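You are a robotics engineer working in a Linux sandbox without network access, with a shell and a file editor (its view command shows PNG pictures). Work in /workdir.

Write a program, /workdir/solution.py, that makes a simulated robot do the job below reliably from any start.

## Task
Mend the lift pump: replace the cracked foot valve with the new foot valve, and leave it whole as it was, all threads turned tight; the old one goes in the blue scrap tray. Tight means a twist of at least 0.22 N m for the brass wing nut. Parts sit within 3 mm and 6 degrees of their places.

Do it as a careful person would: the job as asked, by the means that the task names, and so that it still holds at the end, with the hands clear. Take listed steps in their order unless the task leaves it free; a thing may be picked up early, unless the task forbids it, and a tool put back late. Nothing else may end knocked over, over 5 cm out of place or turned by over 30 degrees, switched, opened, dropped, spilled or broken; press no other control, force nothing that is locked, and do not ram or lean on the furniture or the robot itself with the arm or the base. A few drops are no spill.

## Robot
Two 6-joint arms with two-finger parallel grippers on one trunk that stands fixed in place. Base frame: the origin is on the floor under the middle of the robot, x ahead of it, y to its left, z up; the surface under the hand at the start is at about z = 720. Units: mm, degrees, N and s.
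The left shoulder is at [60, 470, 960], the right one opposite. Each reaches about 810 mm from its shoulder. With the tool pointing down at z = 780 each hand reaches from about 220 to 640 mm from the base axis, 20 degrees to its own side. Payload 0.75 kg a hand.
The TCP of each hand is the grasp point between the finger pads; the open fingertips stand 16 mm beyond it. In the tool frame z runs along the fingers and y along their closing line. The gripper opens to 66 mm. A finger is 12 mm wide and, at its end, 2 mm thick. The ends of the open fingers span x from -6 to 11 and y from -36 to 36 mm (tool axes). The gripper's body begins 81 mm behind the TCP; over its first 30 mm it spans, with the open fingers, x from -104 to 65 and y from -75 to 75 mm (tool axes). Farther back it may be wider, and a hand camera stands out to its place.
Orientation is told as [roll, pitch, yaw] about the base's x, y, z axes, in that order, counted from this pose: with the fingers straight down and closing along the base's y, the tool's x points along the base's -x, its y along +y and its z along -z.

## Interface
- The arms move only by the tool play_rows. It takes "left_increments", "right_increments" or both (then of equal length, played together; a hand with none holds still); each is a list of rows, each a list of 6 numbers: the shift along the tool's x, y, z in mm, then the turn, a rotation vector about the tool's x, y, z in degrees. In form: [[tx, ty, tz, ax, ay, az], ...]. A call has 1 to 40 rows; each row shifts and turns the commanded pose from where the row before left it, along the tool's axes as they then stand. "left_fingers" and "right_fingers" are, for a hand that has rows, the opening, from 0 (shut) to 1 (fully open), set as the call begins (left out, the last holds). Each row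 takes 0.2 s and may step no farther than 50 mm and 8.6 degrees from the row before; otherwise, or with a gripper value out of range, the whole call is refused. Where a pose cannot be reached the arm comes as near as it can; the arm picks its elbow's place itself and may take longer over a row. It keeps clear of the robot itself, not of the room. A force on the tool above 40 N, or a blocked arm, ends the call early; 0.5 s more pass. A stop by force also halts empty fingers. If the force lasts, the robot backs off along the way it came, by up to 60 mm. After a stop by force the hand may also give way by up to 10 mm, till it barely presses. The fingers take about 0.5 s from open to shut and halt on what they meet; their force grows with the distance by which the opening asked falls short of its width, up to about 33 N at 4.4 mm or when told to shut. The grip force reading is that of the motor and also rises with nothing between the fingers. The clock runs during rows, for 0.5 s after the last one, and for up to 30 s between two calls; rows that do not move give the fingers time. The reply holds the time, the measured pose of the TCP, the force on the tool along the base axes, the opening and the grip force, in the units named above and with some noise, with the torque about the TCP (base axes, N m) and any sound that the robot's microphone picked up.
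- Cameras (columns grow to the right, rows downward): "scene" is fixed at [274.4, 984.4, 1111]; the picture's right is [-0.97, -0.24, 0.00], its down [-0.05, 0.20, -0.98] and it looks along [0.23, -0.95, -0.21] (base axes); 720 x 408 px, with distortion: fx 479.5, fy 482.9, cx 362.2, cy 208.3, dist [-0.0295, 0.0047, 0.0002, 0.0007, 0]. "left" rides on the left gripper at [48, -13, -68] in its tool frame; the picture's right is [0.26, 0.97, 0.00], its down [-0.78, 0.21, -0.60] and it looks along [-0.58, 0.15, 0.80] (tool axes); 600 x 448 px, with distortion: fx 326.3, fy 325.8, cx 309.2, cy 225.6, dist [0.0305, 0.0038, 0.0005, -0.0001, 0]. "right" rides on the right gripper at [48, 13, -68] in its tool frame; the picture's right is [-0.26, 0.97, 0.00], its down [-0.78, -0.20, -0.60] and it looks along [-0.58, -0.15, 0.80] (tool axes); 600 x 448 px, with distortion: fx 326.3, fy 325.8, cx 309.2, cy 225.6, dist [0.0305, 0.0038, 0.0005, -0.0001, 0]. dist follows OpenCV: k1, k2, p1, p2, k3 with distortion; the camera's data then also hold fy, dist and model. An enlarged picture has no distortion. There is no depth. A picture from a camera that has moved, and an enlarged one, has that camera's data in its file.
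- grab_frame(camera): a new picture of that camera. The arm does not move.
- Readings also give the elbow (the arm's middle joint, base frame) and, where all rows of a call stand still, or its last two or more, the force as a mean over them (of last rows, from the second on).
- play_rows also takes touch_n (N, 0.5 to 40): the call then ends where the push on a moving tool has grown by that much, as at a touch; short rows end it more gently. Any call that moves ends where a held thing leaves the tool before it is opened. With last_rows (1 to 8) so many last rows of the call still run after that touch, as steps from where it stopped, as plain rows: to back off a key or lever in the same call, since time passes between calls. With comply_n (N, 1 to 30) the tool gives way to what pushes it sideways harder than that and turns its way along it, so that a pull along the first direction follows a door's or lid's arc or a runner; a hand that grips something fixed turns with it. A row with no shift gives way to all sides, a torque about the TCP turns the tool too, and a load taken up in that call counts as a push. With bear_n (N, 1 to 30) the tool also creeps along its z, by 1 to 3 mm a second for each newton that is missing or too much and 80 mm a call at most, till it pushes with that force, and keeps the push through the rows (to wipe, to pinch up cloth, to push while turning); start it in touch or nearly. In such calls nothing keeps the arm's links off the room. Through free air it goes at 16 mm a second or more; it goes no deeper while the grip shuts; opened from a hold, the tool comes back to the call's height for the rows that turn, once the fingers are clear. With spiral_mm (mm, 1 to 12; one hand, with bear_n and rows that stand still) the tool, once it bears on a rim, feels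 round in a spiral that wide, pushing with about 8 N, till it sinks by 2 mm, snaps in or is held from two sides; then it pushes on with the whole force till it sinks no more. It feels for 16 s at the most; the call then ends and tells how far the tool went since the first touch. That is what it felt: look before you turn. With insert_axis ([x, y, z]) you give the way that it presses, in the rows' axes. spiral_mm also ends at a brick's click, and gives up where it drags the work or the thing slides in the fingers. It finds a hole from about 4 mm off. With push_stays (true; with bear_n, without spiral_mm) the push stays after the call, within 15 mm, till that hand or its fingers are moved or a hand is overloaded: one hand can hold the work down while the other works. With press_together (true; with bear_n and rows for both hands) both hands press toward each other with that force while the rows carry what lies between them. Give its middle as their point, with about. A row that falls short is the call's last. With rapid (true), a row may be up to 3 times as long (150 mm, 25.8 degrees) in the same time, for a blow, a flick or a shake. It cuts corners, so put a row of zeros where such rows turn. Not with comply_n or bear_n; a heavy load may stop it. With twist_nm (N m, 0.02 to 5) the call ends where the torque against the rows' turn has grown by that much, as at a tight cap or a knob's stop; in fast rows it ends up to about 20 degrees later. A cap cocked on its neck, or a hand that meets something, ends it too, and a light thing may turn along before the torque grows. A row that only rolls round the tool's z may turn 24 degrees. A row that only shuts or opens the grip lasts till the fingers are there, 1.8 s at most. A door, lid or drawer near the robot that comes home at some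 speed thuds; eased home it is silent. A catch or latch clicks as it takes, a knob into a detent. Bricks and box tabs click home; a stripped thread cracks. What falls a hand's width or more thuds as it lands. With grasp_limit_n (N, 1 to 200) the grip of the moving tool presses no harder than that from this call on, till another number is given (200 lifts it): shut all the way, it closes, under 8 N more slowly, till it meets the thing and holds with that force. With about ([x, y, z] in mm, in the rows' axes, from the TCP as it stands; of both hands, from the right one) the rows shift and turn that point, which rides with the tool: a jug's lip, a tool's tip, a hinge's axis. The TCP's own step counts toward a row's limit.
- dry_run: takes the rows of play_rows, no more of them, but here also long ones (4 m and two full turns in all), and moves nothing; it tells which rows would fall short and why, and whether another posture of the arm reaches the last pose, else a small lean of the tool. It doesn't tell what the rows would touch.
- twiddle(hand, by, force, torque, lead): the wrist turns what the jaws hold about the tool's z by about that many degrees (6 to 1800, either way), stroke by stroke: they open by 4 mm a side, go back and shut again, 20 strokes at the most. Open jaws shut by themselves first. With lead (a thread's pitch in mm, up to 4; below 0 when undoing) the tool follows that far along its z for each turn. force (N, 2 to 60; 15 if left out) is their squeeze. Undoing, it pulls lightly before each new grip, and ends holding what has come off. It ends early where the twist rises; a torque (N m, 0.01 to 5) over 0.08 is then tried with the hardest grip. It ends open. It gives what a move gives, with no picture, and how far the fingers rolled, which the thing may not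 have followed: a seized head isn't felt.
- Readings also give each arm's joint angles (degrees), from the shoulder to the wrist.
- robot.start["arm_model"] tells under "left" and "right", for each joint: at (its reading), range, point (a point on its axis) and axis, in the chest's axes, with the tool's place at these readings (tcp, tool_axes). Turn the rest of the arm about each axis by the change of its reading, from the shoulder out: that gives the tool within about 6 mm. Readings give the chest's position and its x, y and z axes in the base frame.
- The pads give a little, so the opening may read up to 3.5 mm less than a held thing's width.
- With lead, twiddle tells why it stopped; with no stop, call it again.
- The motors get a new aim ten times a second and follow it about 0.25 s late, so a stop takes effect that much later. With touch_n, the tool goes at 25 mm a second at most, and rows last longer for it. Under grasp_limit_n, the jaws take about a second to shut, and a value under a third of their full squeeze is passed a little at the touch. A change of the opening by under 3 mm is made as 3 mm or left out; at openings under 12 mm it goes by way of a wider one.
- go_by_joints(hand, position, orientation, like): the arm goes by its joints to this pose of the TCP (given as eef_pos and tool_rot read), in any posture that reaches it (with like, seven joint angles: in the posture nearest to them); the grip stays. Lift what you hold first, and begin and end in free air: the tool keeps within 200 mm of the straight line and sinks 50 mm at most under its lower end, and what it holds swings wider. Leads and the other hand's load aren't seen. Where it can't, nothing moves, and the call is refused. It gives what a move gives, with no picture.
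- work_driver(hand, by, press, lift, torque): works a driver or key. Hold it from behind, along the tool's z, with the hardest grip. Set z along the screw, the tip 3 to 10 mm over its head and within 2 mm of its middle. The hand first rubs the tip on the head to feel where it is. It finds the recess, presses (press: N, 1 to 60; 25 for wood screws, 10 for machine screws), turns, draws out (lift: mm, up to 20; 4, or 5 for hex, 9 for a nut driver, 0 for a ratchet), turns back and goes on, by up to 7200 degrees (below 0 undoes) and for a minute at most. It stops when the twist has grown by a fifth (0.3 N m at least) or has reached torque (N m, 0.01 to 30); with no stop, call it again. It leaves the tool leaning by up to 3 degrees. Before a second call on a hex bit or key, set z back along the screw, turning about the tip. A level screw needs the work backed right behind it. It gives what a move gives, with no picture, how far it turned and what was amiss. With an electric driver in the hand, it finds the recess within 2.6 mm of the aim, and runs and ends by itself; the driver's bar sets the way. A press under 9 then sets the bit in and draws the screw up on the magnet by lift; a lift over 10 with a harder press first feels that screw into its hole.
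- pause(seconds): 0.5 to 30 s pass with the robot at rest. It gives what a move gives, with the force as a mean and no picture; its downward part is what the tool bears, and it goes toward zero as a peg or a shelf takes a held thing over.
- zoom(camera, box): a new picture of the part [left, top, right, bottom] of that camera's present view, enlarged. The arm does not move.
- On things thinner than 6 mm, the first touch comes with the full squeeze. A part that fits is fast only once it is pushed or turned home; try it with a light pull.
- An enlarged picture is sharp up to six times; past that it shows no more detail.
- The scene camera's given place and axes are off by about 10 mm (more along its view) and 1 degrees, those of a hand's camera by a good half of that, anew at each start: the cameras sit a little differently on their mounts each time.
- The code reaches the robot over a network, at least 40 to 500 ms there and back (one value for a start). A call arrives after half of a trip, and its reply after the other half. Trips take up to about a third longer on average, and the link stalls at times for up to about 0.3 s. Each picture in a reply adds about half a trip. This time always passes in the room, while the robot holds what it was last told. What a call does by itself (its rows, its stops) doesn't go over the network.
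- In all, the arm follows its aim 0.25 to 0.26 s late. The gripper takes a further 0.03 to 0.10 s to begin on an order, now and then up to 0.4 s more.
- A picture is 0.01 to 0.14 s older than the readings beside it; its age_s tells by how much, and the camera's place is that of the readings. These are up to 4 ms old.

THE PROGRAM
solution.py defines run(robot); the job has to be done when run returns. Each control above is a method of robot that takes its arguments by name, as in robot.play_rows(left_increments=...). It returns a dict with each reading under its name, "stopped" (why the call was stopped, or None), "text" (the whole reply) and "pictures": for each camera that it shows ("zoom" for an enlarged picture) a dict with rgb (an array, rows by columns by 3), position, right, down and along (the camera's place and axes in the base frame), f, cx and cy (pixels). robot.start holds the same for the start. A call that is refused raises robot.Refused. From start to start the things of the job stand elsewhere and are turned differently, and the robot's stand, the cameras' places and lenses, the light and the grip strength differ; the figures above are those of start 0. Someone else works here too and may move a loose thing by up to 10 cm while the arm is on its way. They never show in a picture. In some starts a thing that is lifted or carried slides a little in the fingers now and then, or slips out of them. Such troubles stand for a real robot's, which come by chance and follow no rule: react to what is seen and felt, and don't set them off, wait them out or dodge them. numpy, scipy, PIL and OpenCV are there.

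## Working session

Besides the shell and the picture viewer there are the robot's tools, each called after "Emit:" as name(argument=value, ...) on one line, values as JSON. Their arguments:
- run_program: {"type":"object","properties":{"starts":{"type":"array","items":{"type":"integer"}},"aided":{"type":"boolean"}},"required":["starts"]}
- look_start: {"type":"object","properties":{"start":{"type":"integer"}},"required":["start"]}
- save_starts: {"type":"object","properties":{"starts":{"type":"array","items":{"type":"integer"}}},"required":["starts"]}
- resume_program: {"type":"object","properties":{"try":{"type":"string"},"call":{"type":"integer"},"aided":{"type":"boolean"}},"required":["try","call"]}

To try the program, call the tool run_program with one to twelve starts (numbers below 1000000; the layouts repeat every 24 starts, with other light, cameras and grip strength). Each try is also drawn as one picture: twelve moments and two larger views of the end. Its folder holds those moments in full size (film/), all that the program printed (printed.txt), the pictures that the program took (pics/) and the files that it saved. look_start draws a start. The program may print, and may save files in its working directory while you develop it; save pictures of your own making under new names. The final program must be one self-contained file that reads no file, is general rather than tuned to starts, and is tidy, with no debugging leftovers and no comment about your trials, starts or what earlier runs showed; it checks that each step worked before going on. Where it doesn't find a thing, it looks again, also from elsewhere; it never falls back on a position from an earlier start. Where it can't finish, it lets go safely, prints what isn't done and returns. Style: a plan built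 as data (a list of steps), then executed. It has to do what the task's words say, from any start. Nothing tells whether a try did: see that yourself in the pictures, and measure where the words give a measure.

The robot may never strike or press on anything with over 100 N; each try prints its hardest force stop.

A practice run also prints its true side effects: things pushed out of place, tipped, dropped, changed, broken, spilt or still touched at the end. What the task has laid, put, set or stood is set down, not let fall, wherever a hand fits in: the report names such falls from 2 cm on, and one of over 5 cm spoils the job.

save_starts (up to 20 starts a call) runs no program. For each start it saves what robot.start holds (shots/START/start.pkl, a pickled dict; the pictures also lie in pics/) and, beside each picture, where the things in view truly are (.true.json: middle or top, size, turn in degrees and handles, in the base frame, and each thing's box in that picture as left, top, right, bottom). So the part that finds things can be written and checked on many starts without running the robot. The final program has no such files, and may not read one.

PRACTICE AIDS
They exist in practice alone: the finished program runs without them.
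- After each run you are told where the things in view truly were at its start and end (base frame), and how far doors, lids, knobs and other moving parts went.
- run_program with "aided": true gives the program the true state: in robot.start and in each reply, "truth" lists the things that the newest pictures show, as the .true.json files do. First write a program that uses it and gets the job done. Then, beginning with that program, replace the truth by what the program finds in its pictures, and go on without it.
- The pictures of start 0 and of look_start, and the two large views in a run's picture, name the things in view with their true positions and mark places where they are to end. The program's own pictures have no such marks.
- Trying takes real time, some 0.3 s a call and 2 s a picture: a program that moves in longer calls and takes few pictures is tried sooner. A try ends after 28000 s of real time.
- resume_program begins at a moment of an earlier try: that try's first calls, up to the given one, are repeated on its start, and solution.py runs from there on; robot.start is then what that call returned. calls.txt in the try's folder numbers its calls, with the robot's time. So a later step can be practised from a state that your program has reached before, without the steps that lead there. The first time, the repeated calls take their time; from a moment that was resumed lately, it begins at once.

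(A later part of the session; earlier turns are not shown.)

View /workdir/v/a.png

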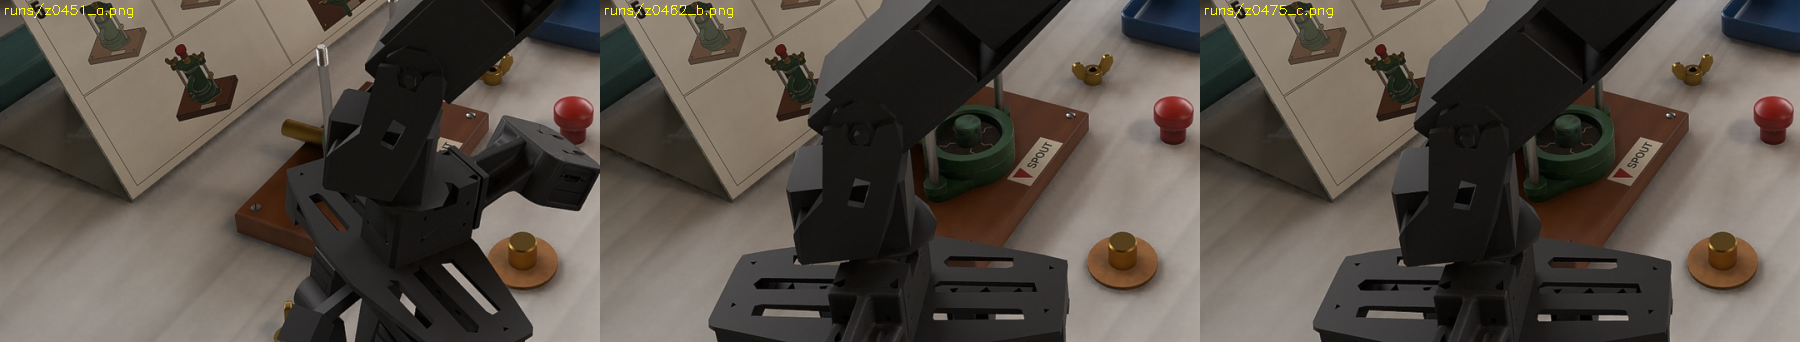

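```bash
cd /workdir && wc -l src/*.py && cat src/h_falls.py
```

```text
   191 src/a_geom.py
   110 src/b_model.py
   174 src/c_view.py
   140 src/d_find.py
   336 src/e_arm.py
   205 src/f_bench.py
   459 src/g_hand.py
   177 src/h_falls.py
   453 src/i_job.py
  2245 total


# ---------------------------------------------------------------- after a trouble

BY_THE_NECK = Grip(91, 3, 55, FULL_OPENING, 64, 5.5)
ON_RODS = ROD_TOP - SEATS["head"][2, 3]
SQUARE_AT = {"head": (0, 0, 6), "plunger": (0, 0, 131)}


class Rescuer(Handler):
    """Gets ready to try a step again. Barrel, plunger and head travel as one, and a fall can part them."""

    def recover(self, trouble, afresh):
        """Frees the hand and finds what has left it. A part that is still held is kept, unless the step begins afresh."""
        name = self.held
        at_barrel = self.grip == GRIPS["barrel"] and self.head_rides()
        if name == "barrel" and at_barrel and self.has_only_head():
            self.bench.scattered = True
            self.leave_head()
        else:
            self.free_hand(trouble, keep=not (afresh or self.bench.scattered))
        if name == "head":
            self.bench.forget(name)
        if self.bench.scattered or at_barrel and not self.held:
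            self.gather()
        elif name and not self.held:
            self.locate(name)

    def head_rides(self):
        return self.bench.carriers.get("head") == "barrel"

    def has_only_head(self):
        """Whether the barrel has slid out of the fingers and left its head between their tips; if so, notes it."""
        bench = self.bench
        before, head = (dict(bench.places), dict(bench.carriers)), bench.where("head")
        self.note_fall("barrel")
        bench.put("head", head, HAND)
        sunk = [{"head": shifted(bench.places["head"], (0, 0, depth))} for depth in range(0, 36, 5)]
        if self.grips() and "head" in bench.look({"head": IN_HAND}, 6, sunk) and apply(inv(bench.places["head"]), TIP)[2] > -3:
            return True
        bench.places, bench.carriers = before
        return False

    def leave_head(self):
        """Lets the head go if it is still on the plunger's rod, and otherwise lays it on the table."""
        arm, bench = self.arm, self.bench
        arm.load = GRIPS["head"].weight
        if self.sight("barrel") and norm(gap(bench.where("head"), bench.where("barrel") @ ON_BARREL["head"])[:3]) < 20:
            bench.put("head", bench.where("head"), "barrel")
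            return self.back_off()
        arm.feel(raised(arm.tool, 55))
        self.lay_aside()

    def likeliest(self, shot, guesses):
        """Of guesses at the barrel, each with or without the head, the one that fits a picture best, and its merit."""
        self.arm.calibration.expect(shot[1])
        fits = [self.bench.fit(shot, {name: ASTRAY[name] for name in guess}, guess, 10) for guess in guesses]
        fit = max(fits, key=lambda f: f.merit(range(len(f.guess))) + 3 * (f is fits[0]))
        return {name: fit.places[name] for name in fit.guess}, fit.merit(range(len(fit.guess)))

    def with_head_on(self, shot, barrel, lift):
        """Seeks the head so high over a barrel that stands about so, then shifts and turns the barrel under it."""
        heads = [barrel @ upright(0, 0, lift, yaw) @ ON_BARREL["head"] for yaw in range(0, 180, 15)]
        heads = [heads[0], *sifted(shot[0], self.arm.calibration.camera(shot[1]), "head", heads, 3)]
        guess, _ = self.likeliest(shot, [{"barrel": shifted(barrel, (*gap(barrel, T)[:2], 0)), "head": T} for T in heads])
        for moves in (map(pose, ((0, 0, 0), *ring(13, 0, n=6))), (upright(0, 0, 0, yaw) for yaw in HEADINGS["barrel"])):
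            guess, merit = self.likeliest(shot, [{**guess, "barrel": guess["barrel"] @ move} for move in moves])
            if merit < 0:
                break
        return guess

    def make_out(self, shots, places):
        """Tries the barrel, bare and with its head on, in its seat and about these places, on all the pictures."""
        bench, seat, guesses = self.bench, SEATS["barrel"], []
        if self.head_rides():
            bench.forget("head")
        starts = [] if "head" in bench.places else [(seat, 0), (seat, ON_RODS), *((pose(place), 0) for place in places)]
        for shot in shots:
            guesses.append(self.likeliest(shot, [{"barrel": T} for T in (seat, *self.likely_rests("barrel", shot, places))])[0])
            guesses += [self.with_head_on(shot, *start) for start in starts]
        guess = max(guesses, key=lambda guess: sum(self.likeliest(shot, [guess])[1] for shot in shots))
        seen = [name for shot in shots for name in bench.look({name: ASTRAY[name] for name in guess}, 6, [guess], shot)]
        if "head" in seen:
            bench.put("head", bench.where("head"), "barrel")
        return "barrel" in seen

    def survey(self):
        """Finds out how the barrel rests and, if it stands, where its head and plunger are."""
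        bench = self.bench
        bench.places["plunger"] = ON_BARREL["plunger"]
        self.find("barrel", lambda _, shot, places: self.make_out([shot], places))
        shots = list(self.side_views("barrel"))
        if not self.make_out(shots, [place_of("barrel", bench.where("barrel"))]):
            raise Trouble("the pictures of the barrel do not agree")
        if stands(bench.where("barrel")) and not self.head_rides():
            for shot in shots:
                self.sight("plunger", shot)
            if "head" not in bench.places:
                self.find("head")

    def gather(self):
        """Sees to it that the barrel stands, with its plunger straight and its head square on it."""
        self.bench.scattered = True
        for _ in range(8):
            self.survey()
            top = "head" if self.head_rides() else "plunger"
            if not stands(self.bench.where("barrel")):
                self.stand_barrel_up()
            elif not (self.is_square(top) or self.in_seat("head")):
                self.square(top)
            elif top != "head":
                self.put_head_on()
            else:
                self.bench.scattered = False
                return
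        raise Trouble("the barrel and its head could not be brought together")

    def neck_grasp(self):
        """A grasp of the fallen barrel between its spout and its head; best with the camera toward its lower end."""
        there, points, rated = self.bench.where("barrel"), self.bench.obstacles(["barrel"]), []
        neck, heading = apply(there, (0, 0, BY_THE_NECK.tips)), np.degrees(np.arctan2(there[1, 2], there[0, 2]))
        for turn, lean in ((0, 0), (-8, 0), (8, 0), (-16, 0), (16, 0), (180, 0), (180, 20)):
            tool = self.arm.within_reach(hand_at(*neck, heading + turn, lean, BY_THE_NECK.forward)) @ pose((0, 0, 6))
            ease = min(self.ease(tool @ pose((0, 0, -back)), FULL_OPENING, points) for back in (0, 40, 80))
            rated.append((min(3 * ease, 15) - np.sqrt(abs(turn)), tool, (BY_THE_NECK, inv(there) @ tool)))
        return self.most_promising(rated, "take the barrel")

    def stand_barrel_up(self):
        """Lifts the fallen barrel top first, so that its head stays on, and turns the hand on its side with it."""
        arm, bench, name = self.arm, self.bench, "barrel"
        self.close_in(name, self.neck_grasp)
        self.shut_on(name)
        self.hold(name)
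        tilt = 20 * bench.places[name][0, 2]
        tilted = arm.tool @ swivelled(np.eye(4), (0, tilt, 0))
        arm.move(raised(tilted, 35), raised(tilted, 70), speed=60)
        sagged = [swivelled(bench.places[name], (0, tilt * more, 0)) for more in (0, 0.5, 1, 1.5)]
        bench.look({name: IN_HAND}, 6, [{name: T @ upright(0, 0, -slide)} for T in sagged for slide in (0, 8)])
        place = self.most_upright(name, self.free_place(name, 20))
        over = self.tool_for(name, raised(place, 50))
        bench.travel(hand_at(*apply(over, TIP), yaw_of(over), tilt, TIP[0]))
        self.set_down(name, place, by_sight=False)

    def is_square(self, name):
        T = self.bench.places[name]
        return norm(apply(T, SQUARE_AT[name])[:2]) < 3 and abs(wrap(yaw_of(T), 180)) < 7

    def square(self, name):
        """Brings the head by its gland, or the bare plunger by its rod, back to the middle of the barrel."""
        arm, bench = self.arm, self.bench

        def proper():
            return bench.where("barrel") @ upright(0, 0, bench.places[name][2, 3])

        self.reach_for(name, [proper()], 0)
        T = proper()
        self.hold(name)
        goal = self.tool_for(name, T)
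        bench.put(name, T, "barrel")
        arm.feel(goal)
        arm.touch_up(goal)
        self.back_off()

    def put_head_on(self):
        """Takes the head from the table and lowers it over the plunger's rod."""
        arm, bench, name = self.arm, self.bench, "head"
        seat = bench.where("barrel") @ ON_BARREL[name]
        rod_end = apply(inv(seat) @ bench.where("plunger"), SQUARE_AT["plunger"])
        over = seat @ pose(rod_end + (0, 0, 7))
        self.pick_up(name, [seat])
        bench.travel(self.tool_for(name, raised(over, 12)))
        self.line_up(name, over, 1.0)
        arm.feel(raised(arm.tool, -12), speed=20)
        arm.rub(2.5)
        arm.feel(self.tool_for(name, raised(seat, 0 if self.is_loose("barrel") else ON_RODS)), speed=20)
        bench.put(name, bench.where(name), "barrel")
        self.back_off()
```

```bash
cd /workdir && cat src/i_job.py && cat plan.py && cat scen.py
```

```text
# ---------------------------------------------------------------- the job

TIGHT_READING = 0.65  # N m at the wrist, its friction included: well over the 0.22 that a nut needs
BARREL_LIFT, BARREL_EXIT = 34.0, (-100, 0, 5)
NUTS = ("left nut", "right nut")


def start_looking(robot):
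    """Finds the pump, whose spout is on the robot's side, and takes the nearer arm for the work."""
    arms = [Arm(robot, hand) for hand in ("left", "right")]
    for view, doubt in first_views(robot, arms):
        fit = find_pump(view, raised(view.given, -TABLE_Z), doubt, (500, 0), 550, range(-90, 91, 45))
        if fit:
            break
    else:
        raise Trouble("the pump is nowhere to be seen")
    arm, idle = sorted(arms, key=lambda a: norm(a.shoulder[:2] - fit.pump[:2, 3]))
    if abs(idle.tool[1, 3] - idle.shoulder[1]) > 100:
        idle.move(hand_at(380, idle.shoulder[1], max(idle.tool[2, 3] - TIP[2], 300), 0))
    arm.calibration = Calibration(arm.chain, raised(fit.pump, TABLE_Z), arm.given_mount, np.eye(6))
    return arm


def first_views(robot, arms):
    """Pictures of the table, from more and more places, with how far off each camera may be."""
    scene, hand = [10, 10, 12, 1, 1, 1], [10, 10, 10, 3, 3, 3]
    yield View(robot.start["pictures"]["scene"]), scene
    yield View(robot.grab_frame(camera="scene")["pictures"]["scene"]), scene
    for share in (0.7, 0.35, 1.0):
        for arm in arms:
            arm.move(hand_at(330, share * arm.shoulder[1], 330, 0))
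            yield arm.picture()[0], hand


class Job(Rescuer):
    """The steps of the repair. Each raises Trouble unless it has worked."""

    def measure_pump(self):
        """Learns where the camera sits on the hand, and where the hand truly is, from all sides of the pump."""
        arm, bench = self.arm, self.bench
        for x, y, yaw in ((-150, 0, 0), (-130, 130, -60), (-130, -130, 60), (-220, 0, 0)):
            arm.move(hand_at(x, y, 280, yaw), opening=FULL_OPENING)
            shots = [(arm.picture(), arm.opening)]
            arm.grip(24)
            shots.append((arm.picture(), arm.opening))
            arm.grip(FULL_OPENING)
            mount = find_mount([(shot[0], opening) for shot, opening in shots], arm.given_mount)
            (view, q), _ = shots[0]
            fit = mount and find_pump(view, arm.calibration.tool(q) @ mount[0], [4, 4, 4, 3, 3, 3], (0, 0), 250, (0, -25, 25))
            if fit:
                break
        else:
            raise Trouble("the hand's camera does not find the pump")
        arm.calibration = Calibration(arm.chain, inv(arm.calibration.stand()) @ fit.pump, *mount)
        good = "base" in bench.look(self.anchors(), shot=(view, q), eye=inv(fit.pump) @ fit.camera)
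        for x, y, tips, yaw in ((-60, 130, 225, -75), (-90, -110, 225, 75), (-120, 0, 190, 0)):
            bench.travel(hand_at(x, y, tips, yaw))
            good += "base" in bench.look(self.anchors(), 12)
        if good < 3:
            raise Trouble("the pictures of the pump do not agree")

    def take_off(self, name, loosen):
        """Frees a part from the pump, unless it is free already, and stands it on the table."""
        if self.held != name and not self.is_loose(name):
            loosen(self, name)
        self.park(name)

    def pull_off(self, knob):
        """The knob is a push fit: it draws the plunger up to the head, then comes off."""
        arm, bench = self.arm, self.bench
        self.reach_for(knob, rise=SEATS[knob][2, 3] + PLUNGER_STROKE + 32 - bench.where(knob)[2, 3])
        self.hold(knob)
        start = raised(arm.tool, SEATS[knob][2, 3] - bench.where(knob)[2, 3])
        bench.put("plunger", raised(SEATS["plunger"], PLUNGER_STROKE))
        arm.load = 4.0
        arm.feel(raised(start, PLUNGER_STROKE))
        arm.load = 0.0
        for pull in (15, 20, 25, 30, 34):
            if arm.bear(pull, 5, start) or arm.tool[2, 3] > start[2, 3] + PLUNGER_STROKE + 12:
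                break
        if arm.tool[2, 3] < start[2, 3] + PLUNGER_STROKE + 8:
            bench.put(knob, raised(SEATS[knob], PLUNGER_STROKE))
            raise Trouble("the knob does not come off")
        arm.move(raised(start, PLUNGER_STROKE + 32))
        self.check_hold()

    def lower_plunger(self):
        """Pushes the plunger down by its rod, harder and harder, till it stands on the foot valve."""
        arm, bench, seat = self.arm, self.bench, SEATS["plunger"]
        for _ in range(4):
            self.reach_for("plunger", [seat], 0)
            bottom = raised(arm.tool, seat[2, 3] - bench.where("plunger")[2, 3])
            arm.load = -4.0
            arm.feel(bottom, speed=25)
            arm.load = 0.0
            for force in (8, 12, 16, 20, 24):
                before = arm.tool[2, 3]
                arm.bear(-force, over=bottom)
                if arm.tool[2, 3] < bottom[2, 3] + 1 and arm.tool[2, 3] > before - 1:
                    break
            bench.put("plunger", raised(seat, max(0, arm.tool[2, 3] - bottom[2, 3])))
            self.back_off()
            if self.is_home("plunger"):
                return
        raise Trouble("the plunger does not go down")

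    def nut_grasp(self, nut, way):
        """The grasp across a nut's wings that leaves the wrist most room to turn this way, leant if it is far off."""
        arm, there = self.arm, self.bench.where(nut)
        for grip in (GRIPS["nut"], LEANING_ON_NUT):
            tools = [arm.within_reach(there @ hand_at(0, 0, grip.tips, yaw, 0, grip.forward)) for yaw in grip.yaws]
            tool = min((T for T in tools if abs(arm.roll_at(T)) < arm.ROLL), key=lambda T: way * arm.roll_at(T))
            if not leans(tool):
                break
        over_head = apply(tool, TIP)[2] - SEATS[nut][2, 3]
        return grip, inv(there) @ raised(tool, max(0, (5 if leans(tool) else 6.2) - over_head))

    def grip_nut(self, nut, way):
        """Takes a nut anew for a stroke this way. Upright fingers just roll back round it; leaning ones are lifted."""
        grip, grasp = self.nut_grasp(nut, way)
        off = norm(gap(self.arm.tool, self.bench.where(nut) @ grasp)[:3])
        if not (off < 14 and grip == GRIPS["nut"] and self.rolls_back(nut, way)):
            if off < 28:
                self.back_off()
            self.close_in(nut, lambda: self.nut_grasp(nut, way))
        self.shut_on(nut)

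    def rolls_back(self, nut, way):
        """Opens the fingers and rolls them back round the nut. Tells whether that went freely."""
        arm, bench = self.arm, self.bench
        arm.relax()
        arm.grip(GRIPS["nut"].opening)
        for first in (True, False):
            goal = bench.where(nut) @ self.nut_grasp(nut, way)[1]
            angle = arm.roll_at(goal) - arm.roll_at(arm.tool)
            if abs(angle) > 6:
                arm.touch_up(goal @ upright(0, 0, 0, angle))
                if arm.roll(angle, twist_nm=0.3):
                    return False
            if first and not self.sight(nut):
                return False
        arm.touch_up(goal)
        return True

    def angle_to(self, nut, height):
        """How far a nut has to turn on its thread to get to a height."""
        return (height - self.bench.where(nut)[2, 3]) / PITCH * 360

    def turn(self, nut, angle, **options):
        """Turns the gripped nut by this angle, or as far as the wrist can. Gives why it stopped, if it did.

        Leaning fingers would climb up the nut as it turns, so they bear down on it.
        """
        arm, bench = self.arm, self.bench
        if leans(arm.tool):
            arm.bear(-3, 1)
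        if arm.opening < self.grip.width / 2:
            raise Trouble(f"the fingers slid off the {nut}")
        before, there = arm.q[5], bench.where(nut)
        stopped = arm.roll(np.clip(angle, -arm.ROLL - before, arm.ROLL - before), **options)
        done = arm.q[5] - before
        height = np.clip(there[2, 3] + PITCH * done / 360, SEATS[nut][2, 3], THREAD_TOP)
        bench.put(nut, upright(*SEATS[nut][:2, 3], height, yaw_of(there) + done))
        return stopped

    def comes_off(self, nut):
        """Tries a light pull on the gripped nut, and lifts it away if it keeps following."""
        arm, bench = self.arm, self.bench
        arm.relax()
        tool, there = arm.tool, bench.where(nut)
        for rise in (4, 11):
            arm.bear(9 if leans(tool) else 7)
            if arm.tool[2, 3] < tool[2, 3] + rise:
                arm.relax()
                return False
        bench.put(nut, arm.tool @ inv(tool) @ there)
        self.hold(nut)
        arm.feel(raised(tool, 30))
        return True

    def unscrew(self, nut):
        """Turns a nut till a pull takes it off. Leaning fingers, which would cock a free nut, try it more often."""
        arm = self.arm
        for stroke in range(40):
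            if stroke == 0 or arm.q[5] > arm.ROLL - 20:
                self.grip_nut(nut, 1)
            self.turn(nut, max(self.angle_to(nut, THREAD_TOP) - 150, 45) if leans(arm.tool) else 360)
            if self.angle_to(nut, THREAD_TOP) < 430 and self.comes_off(nut):
                return self.check_hold()
        raise Trouble(f"the {nut} does not come off")

    def lift_out(self, barrel):
        """Lifts the barrel till its head is off the tie rods, then draws it out between them."""
        arm, bench = self.arm, self.bench
        for name in ("head", "plunger"):
            bench.put(name, bench.where(barrel) @ ON_BARREL[name], barrel)
        self.reach_for(barrel, rise=BARREL_LIFT)
        self.hold(barrel)
        goal = arm.tool
        for _ in range(3):
            goal[2, 3] = arm.tool[2, 3] + SEATS[barrel][2, 3] + BARREL_LIFT - bench.where(barrel)[2, 3]
            arm.feel(goal)
            arm.touch_up(goal)
            self.check_hold()
            if bench.where("head")[2, 3] > ROD_TOP + 7:
                return arm.move(shifted(arm.tool, BARREL_EXIT), speed=80)
        raise Trouble("the barrel does not come up")

    def is_scrapped(self):
        there = self.bench.where("old valve")
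        return self.held != "old valve" and self.bench.over_tray(middle_of("old valve", there)) and there[2, 3] < 35

    def scrap_old_valve(self):
        bench, name = self.bench, "old valve"
        if self.held != name:
            if self.is_scrapped() and not self.is_handy(name):
                return
            self.find("tray")
        self.pick_up(name)
        for _ in range(5):
            tray = bench.where("tray")
            places = [T for x in (0, -6, 6) for y in (0, -15, 15) for T in any_way_round(tray @ upright(x, y, TRAY_FLOOR))[::3]]
            place = self.easiest(name, places, strain=0.3)
            bench.travel(self.tool_for(name, raised(place, 90)))
            self.locate("tray")
            if norm(gap(tray, bench.where("tray"))[:2]) < 12:
                break
        else:
            raise Trouble("the hand could not be lined up with the tray")
        self.set_down(name, bench.where("tray") @ inv(tray) @ place)
        self.locate(name)
        if not self.is_scrapped():
            raise Trouble("the old valve is not in the tray")

    def fit_in(self, name, hover, force, within):
        """Takes a round part, lines it up this high over its seat, and lowers it in."""
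        arm, bench = self.arm, self.bench
        self.pick_up(name, any_way_round(SEATS[name]))
        seat = self.easiest(name, any_way_round(raised(SEATS[name], hover + 10))) @ pose((0, 0, -hover - 10))
        bench.travel(self.tool_for(name, raised(seat, hover + 10)))
        for _ in range(4):
            self.line_up(name, raised(seat, hover), 1.1, self.anchors())
            over = arm.tool
            if self.insert(name, seat, force, within):
                bench.put(name, bench.where(name))
                return self.back_off()
            arm.feel(over)
        raise Trouble(f"the {name} does not go into its place")

    def seat_new_valve(self):
        self.fit_in("new valve", 18, 4, 2.5)
        if not self.is_home("new valve"):
            raise Trouble("the new valve is not in its seat")

    def head_is_threaded(self):
        """Whether both ears of the head are down over the tie rods, not hanging on their ends."""
        if "head" not in self.bench.look({"head": HANGING}, 5):
            raise Trouble("the head is not seen")
        return apply(self.bench.where("head"), [(0, side * ROD_Y, 0) for side in SIDES])[:, 2].max() < ROD_TOP - 2

    def thread_head(self):
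        """Lowers the barrel till the head that rides on it has taken both tie rods."""
        arm, bench = self.arm, self.bench
        for _ in range(5):
            self.line_up("head", upright(0, 0, ROD_TOP + 6), 0.8)
            over, riding = arm.tool, bench.places["head"]
            arm.feel(raised(over, ROD_TOP - 6 - bench.where("head")[2, 3]), speed=20)
            for radius in (2.0, 3.5, None):
                if self.head_is_threaded():
                    return
                if radius:
                    arm.rub(radius)
            arm.feel(over)
            bench.places["head"] = riding
        raise Trouble("the head does not go over the tie rods")

    def seat_barrel(self):
        arm, bench, name = self.arm, self.bench, "barrel"
        if self.held != name and not self.is_loose(name):
            self.lift_out(name)
        self.pick_up(name, [SEATS[name]], BARREL_LIFT)
        over = raised(SEATS["head"], BARREL_LIFT)
        bench.travel(shifted(self.tool_for("head", over), BARREL_EXIT))
        self.check_hold()
        arm.move(raised(self.tool_for("head", over), 5), speed=60)
        self.thread_head()
        for force in (6, 10, 16, 24):
            arm.feel(self.tool_for(name, raised(SEATS[name], 12)), speed=20)
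            if self.insert(name, SEATS[name], force, 2.5) and abs(yaw_of(bench.where(name))) < 3:
                break
        else:
            raise Trouble("the barrel does not go into its seat")
        for part in ("head", name):
            bench.put(part, bench.where(part))
        bench.put("plunger", SEATS["plunger"])
        self.back_off()
        if not (self.is_home("head") and self.is_home(name)):
            raise Trouble("the barrel and its head are not down")

    def start_nut(self, nut):
        """Sets a nut on its tie rod and turns it till the thread holds."""
        arm, bench = self.arm, self.bench
        if self.held != nut and not self.is_loose(nut):
            self.unscrew(nut)
        ways = any_way_round(upright(*SEATS[nut][:2, 3], THREAD_TOP))
        self.pick_up(nut, ways[::3], 25)
        start = self.easiest(nut, [T for T in ways if -10 < arm.roll_at(self.tool_for(nut, T)) < 160])
        bench.travel(self.tool_for(nut, raised(start, 25)))
        for _ in range(5):
            self.line_up(nut, raised(start, 8), 1.0, self.anchors())
            over = arm.tool
            if not self.insert(nut, start, 6, 1.3):
                arm.feel(raised(over, 4))
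                continue
            self.turn(nut, -80 if leans(arm.tool) else -180)
            if not self.comes_off(nut):
                return
        raise Trouble(f"the {nut} does not take its thread")

    def run_down(self, nut):
        """Runs a nut down to just over the head, which one tight nut alone would tip."""
        stopped = None
        for _ in range(20):
            self.grip_nut(nut, -1)
            angle = self.angle_to(nut, SEATS[nut][2, 3] + 0.15)
            if angle > (-300 if stopped else -70):
                return self.back_off()
            stopped = self.turn(nut, angle, twist_nm=0.25)
        raise Trouble(f"the {nut} does not run down")

    def is_tight(self, nut):
        """Turns the gripped nut on in small steps till the wrist feels the full twist."""
        for _ in range(20):
            if abs(self.arm.reading("wrist_torque")[2]) > TIGHT_READING:
                return True
            self.turn(nut, -4)
        return False

    def tighten(self, nut):
        for _ in range(20):
            self.grip_nut(nut, -1)
            near = self.bench.where(nut)[2, 3] < SEATS[nut][2, 3] + 2
            if self.turn(nut, -360, step=10 if near else 23, twist_nm=0.25) and self.is_tight(nut):
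                break
        else:
            raise Trouble(f"the {nut} does not get tight")
        self.back_off()
        if not self.is_home(nut, 1.5):
            raise Trouble(f"the {nut} is tight but not down")

    def put_knob_on(self):
        self.arm.heard.clear()
        if self.held == "knob" or self.is_loose("knob"):
            self.fit_in("knob", 23, 8, 8)

    def press_knob(self):
        """Presses on the knob with shut fingertips, harder and harder, till it snaps home."""
        arm, bench = self.arm, self.bench
        tip = bench.where("knob")[2, 3] + SKINS["knob"][:, 2].max()
        top = arm.within_reach(hand_at(0, 0, tip, yaw_of(arm.tool), forward=TIP[0]))
        bench.travel(raised(top, 12), 0)
        self.adjust(raised(top, 8), 1.5, "knob")
        arm.feel(top, speed=20)
        for force in (8, 14, 20, 26, 31, 35):
            if any("snap" in sound for sound in arm.heard) or arm.bear(-force, 4, top):
                break
        arm.relax()
        arm.move(raised(top, 30), speed=60)
        arm.grip(FULL_OPENING)
        if not self.is_home("knob"):
            raise Trouble("the knob is not home")

    def check_tray(self):
        for name in ("tray", "old valve"):
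            self.find(name)
        if not self.is_scrapped():
            self.scrap_old_valve()

    def inspect(self):
        """Looks the pump over from three sides, and leaves the hand clear of all."""
        bench, parts = self.bench, ["barrel", "head", "knob", *NUTS]
        seen = set()
        for x, y, yaw in ((-90, -110, 60), (-60, 130, -75), (-130, 0, 0)):
            bench.travel(hand_at(x, y, 250, yaw))
            seen |= set(bench.look({name: ON_ROD if name in NUTS else SHIFTED for name in parts}))
        for name in parts:
            if name not in seen or not self.in_seat(name, 3):
                raise Trouble(f"the {name} is not in its place")

    def let_go(self):
        """Leaves the hand empty and clear when the job cannot be finished."""
        if self.held and self.arm.opening > 3:
            self.lay_aside()
        else:
            self.back_off()
        self.bench.travel(hand_at(-130, 0, 250, 0))


PLAN = [
    ("measure the pump", Job.measure_pump),
    ("find the new valve", Job.find, "new valve"),
    ("find the tray", Job.find, "tray"),
    ("pull the knob off", Job.take_off, "knob", Job.pull_off),
    ("push the plunger down", Job.lower_plunger),
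    ("unscrew the left wing nut", Job.take_off, "left nut", Job.unscrew),
    ("unscrew the right wing nut", Job.take_off, "right nut", Job.unscrew),
    ("lift off the barrel with its head and plunger", Job.take_off, "barrel", Job.lift_out),
    ("lay the cracked valve in the tray", Job.scrap_old_valve),
    ("seat the new valve", Job.seat_new_valve),
    ("put the barrel back with its head and plunger", Job.seat_barrel),
    ("start the left wing nut", Job.start_nut, "left nut"),
    ("run the left wing nut down", Job.run_down, "left nut"),
    ("start the right wing nut", Job.start_nut, "right nut"),
    ("screw the right wing nut tight", Job.tighten, "right nut"),
    ("screw the left wing nut tight", Job.tighten, "left nut"),
    ("try the right wing nut again", Job.tighten, "right nut"),
    ("put the knob on the plunger", Job.put_knob_on),
    ("press the knob home", Job.press_knob),
    ("see that the cracked valve lies in the tray", Job.check_tray),
    ("look the pump over", Job.inspect),
]
TRIES = 6


def attempt(job, step, things, refused):
    """Tries a step till it works. Gives the last trouble if it never does."""
    trouble = None
    for number in range(TRIES):
        try:
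            if trouble:
                job.recover(trouble, afresh=number % 2 == 0)
            step(job, *things)
            return None
        except (Trouble, refused) as error:
            trouble = error
            print(f"  {trouble}")
    return trouble


def run(robot):
    try:
        job = Job(start_looking(robot))
    except (Trouble, robot.Refused) as trouble:
        return print(f"Nothing is done: {trouble}.")
    for number, (words, step, *things) in enumerate(PLAN):
        print(words)
        trouble = attempt(job, step, things, robot.Refused)
        if trouble:
            attempt(job, Job.let_go, (), robot.Refused)
            return print(f"Stopped: {trouble}. Not done: {'; '.join(words for words, *_ in PLAN[number:])}.")
    print("The pump is mended and the cracked valve lies in the tray.")
def tr(job,tag):
    job.arm.picture();log(tag);truth_now(job,['barrel','head','plunger'])
def exp(job):
    arm,bench=job.arm,job.bench;job.back_off();job.survey();name='head'
    def proper(): return bench.where("barrel") @ upright(0, 0, 100)
    job.reach_for(name,[proper()],0);T=proper();log('barrel',six(bench.where('barrel')));job.hold(name);log('hold',six(bench.places[name]))
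    start=arm.tool;goal=job.tool_for(name,T);tr(job,'gripped');ckpt(job,'gripped');P=T[:3,3]-(0,0,20);peek(job,P,90,'a')
    line=list(arm.line(start,goal,30))
    for k in range(1,6):
        arm.feel(line[round(k*len(line)/5)-1],speed=10);tr(job,k)
    peek(job,P,90,'b')
    for k in range(3): arm.play([arm.aim]*20);tr(job,'wait')
    for f in (8,16,24): arm.bear(-f,over=goal);tr(job,f)
    peek(job,P,90,'c');bench.put(name,T,'barrel');job.back_off();tr(job,'end')
def run(robot): dev_run(robot,'/workdir/runs/051_start101/ck_fail7_2.pkl',plan=[('exp',exp)],tries=1)
def dropper(name,x,y,h,lean=0):
    done=[]
    def step(job):
        if not done:
            job.pick_up(name)
            T=job.easiest(name,[T for T in [upright(x,y,h,yaw)@pose(turn=(0,lean,0)) for yaw in range(0,360,20)] if job.arm.can_take(job.tool_for(name,T))])
            job.bench.travel(job.tool_for(name,T));done.append(1)
            job.arm.play([job.arm.aim]*6,66);raise Slip('dev drop')
        job.park(name);log('STOOD',name);truth_now(job,[kind_of(name)])
    return (f'drop {name} {x} {y} {h} {lean}',step)
def drops(name,n,seed):
    r=np.random.default_rng(seed);out=[]
    for k in range(n):
        x,y=[(-110,r.uniform(-120,120)),(r.uniform(-60,0),r.choice([-1,1])*r.uniform(75,130)),(-150,r.uniform(-100,100))][k%3]
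        out.append(dropper(name,round(x),round(y),round(r.uniform(60,170)) if k%3!=1 else 190,round(r.uniform(-30,30)) if k%3!=1 else 0))
    return out
def low_drops(name,n,seed):
    r=np.random.default_rng(seed)
    return [dropper(name,round(r.uniform(-170,-120)),round(r.uniform(-100,100)),round(r.uniform(18,45)),round(r.choice([-1,1])*r.uniform(35,48))) for k in range(n)]
def rod_drops(name,n,seed):
    r=np.random.default_rng(seed);S=SEATS[name][:3,3];top={'nut':168,'knob':196,'valve':55}[kind_of(name)]
    return [dropper(name,round(S[0]+r.normal(0,2+3*(k%2))),round(S[1]+r.normal(0,2+4*(k%2))-8*(k%2)*np.sign(S[1])),round(top+r.uniform(0,28))) for k in range(n)]
def barrel_drop(x,y,h,yaw=0):
    done=[]
    def step(job):
        if not done:
            name='barrel'
            if job.held != name and not job.is_loose(name): job.lift_out(name)
            job.pick_up(name,[SEATS[name]],BARREL_LIFT)
            over=upright(x,y,h+100,yaw)
            if abs(x)<60:
                job.bench.travel(shifted(job.tool_for('head',over),BARREL_EXIT));job.check_hold()
                job.arm.move(raised(job.tool_for('head',over),5),speed=60);job.line_up('head',over,0.8)
            else: job.bench.travel(job.tool_for('head',over))
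            done.append(1)
            job.arm.play([job.arm.aim]*6,66);raise Slip('dev drop')
        job.seat_barrel()
    return (f'drop barrel {x} {y} {h} {yaw}',step)
def exit_drop(x,h=34):
    def step(job):
        arm,bench=job.arm,job.bench;barrel='barrel'
        for name in ("head", "plunger"):
            bench.put(name, bench.where(barrel) @ inv(SEATS[barrel]) @ SEATS[name], barrel)
        job.reach_for(barrel, rise=BARREL_LIFT);job.hold(barrel);goal=raised(arm.tool,h)
        arm.feel(goal);arm.touch_up(goal);job.check_hold();ckpt(job,'up')
        if x: arm.move(shifted(arm.tool,(x,0,-x/20)),speed=80)
        arm.play([arm.aim]*4,66);ckpt(job,'dropped')
        job.back_off();arm.picture();truth_now(job);peek(job,(-70,0,70),170,'dropped')
    return (f'exit drop {x}',step)
def staged(words,stage,*a):
    done=[]
    def step(job):
        if not done:
            done.append(1);e=stage(job,*a);raise e
        job.take_off('barrel',Job.lift_out);peek(job,job.bench.where('barrel')[:3,3]+[0,0,80],170,'after')
    return (f'{words} {a}',step)
def let_slip(job):
    arm=job.arm;arm.play([arm.aim]*2,66);arm.play([arm.aim]*3,0);return Slip('staged')
def s_exit(job,x,h=34):
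    arm,bench=job.arm,job.bench;barrel='barrel'
    for name in ("head", "plunger"): bench.put(name, bench.where(barrel) @ ON_BARREL[name], barrel)
    job.reach_for(barrel, rise=BARREL_LIFT);job.hold(barrel);goal=raised(arm.tool,h)
    arm.feel(goal);arm.touch_up(goal);job.check_hold()
    if x: arm.move(shifted(arm.tool,(x,0,-x/20)),speed=80)
    return let_slip(job)
def s_table(job,x,y,h,tilt=0,heading=0):
    arm,bench=job.arm,job.bench;job.pick_up('barrel');T=bench.where('barrel')
    if x is None: x,y=T[:2,3]
    bench.travel(job.tool_for('barrel',upright(x,y,h,heading)@pose(turn=(0,tilt,0))@upright(0,0,0,yaw_of(T)-heading)))
    return let_slip(job)
def s_head(job,up,dx=0,then=0):
    arm,bench=job.arm,job.bench;barrel='barrel'
    if not job.head_rides():
        for name in ("head", "plunger"): bench.put(name, bench.where(barrel) @ ON_BARREL[name], barrel)
    job.close_in(barrel,lambda:job.upright_grasp(barrel,rise=BARREL_LIFT));job.hold(barrel);arm.load=0
    g=raised(arm.tool,25);arm.move(g,speed=40);arm.touch_up(g);arm.grip(0);arm.load=1.5;arm.feel(raised(g,up))
    if dx: arm.feel(shifted(g,(dx,0,up)))
    if then: arm.feel(shifted(g,(dx,0,up+25)));arm.move(shifted(g,(-then,0,up+25)))
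    return Trouble('staged')
```

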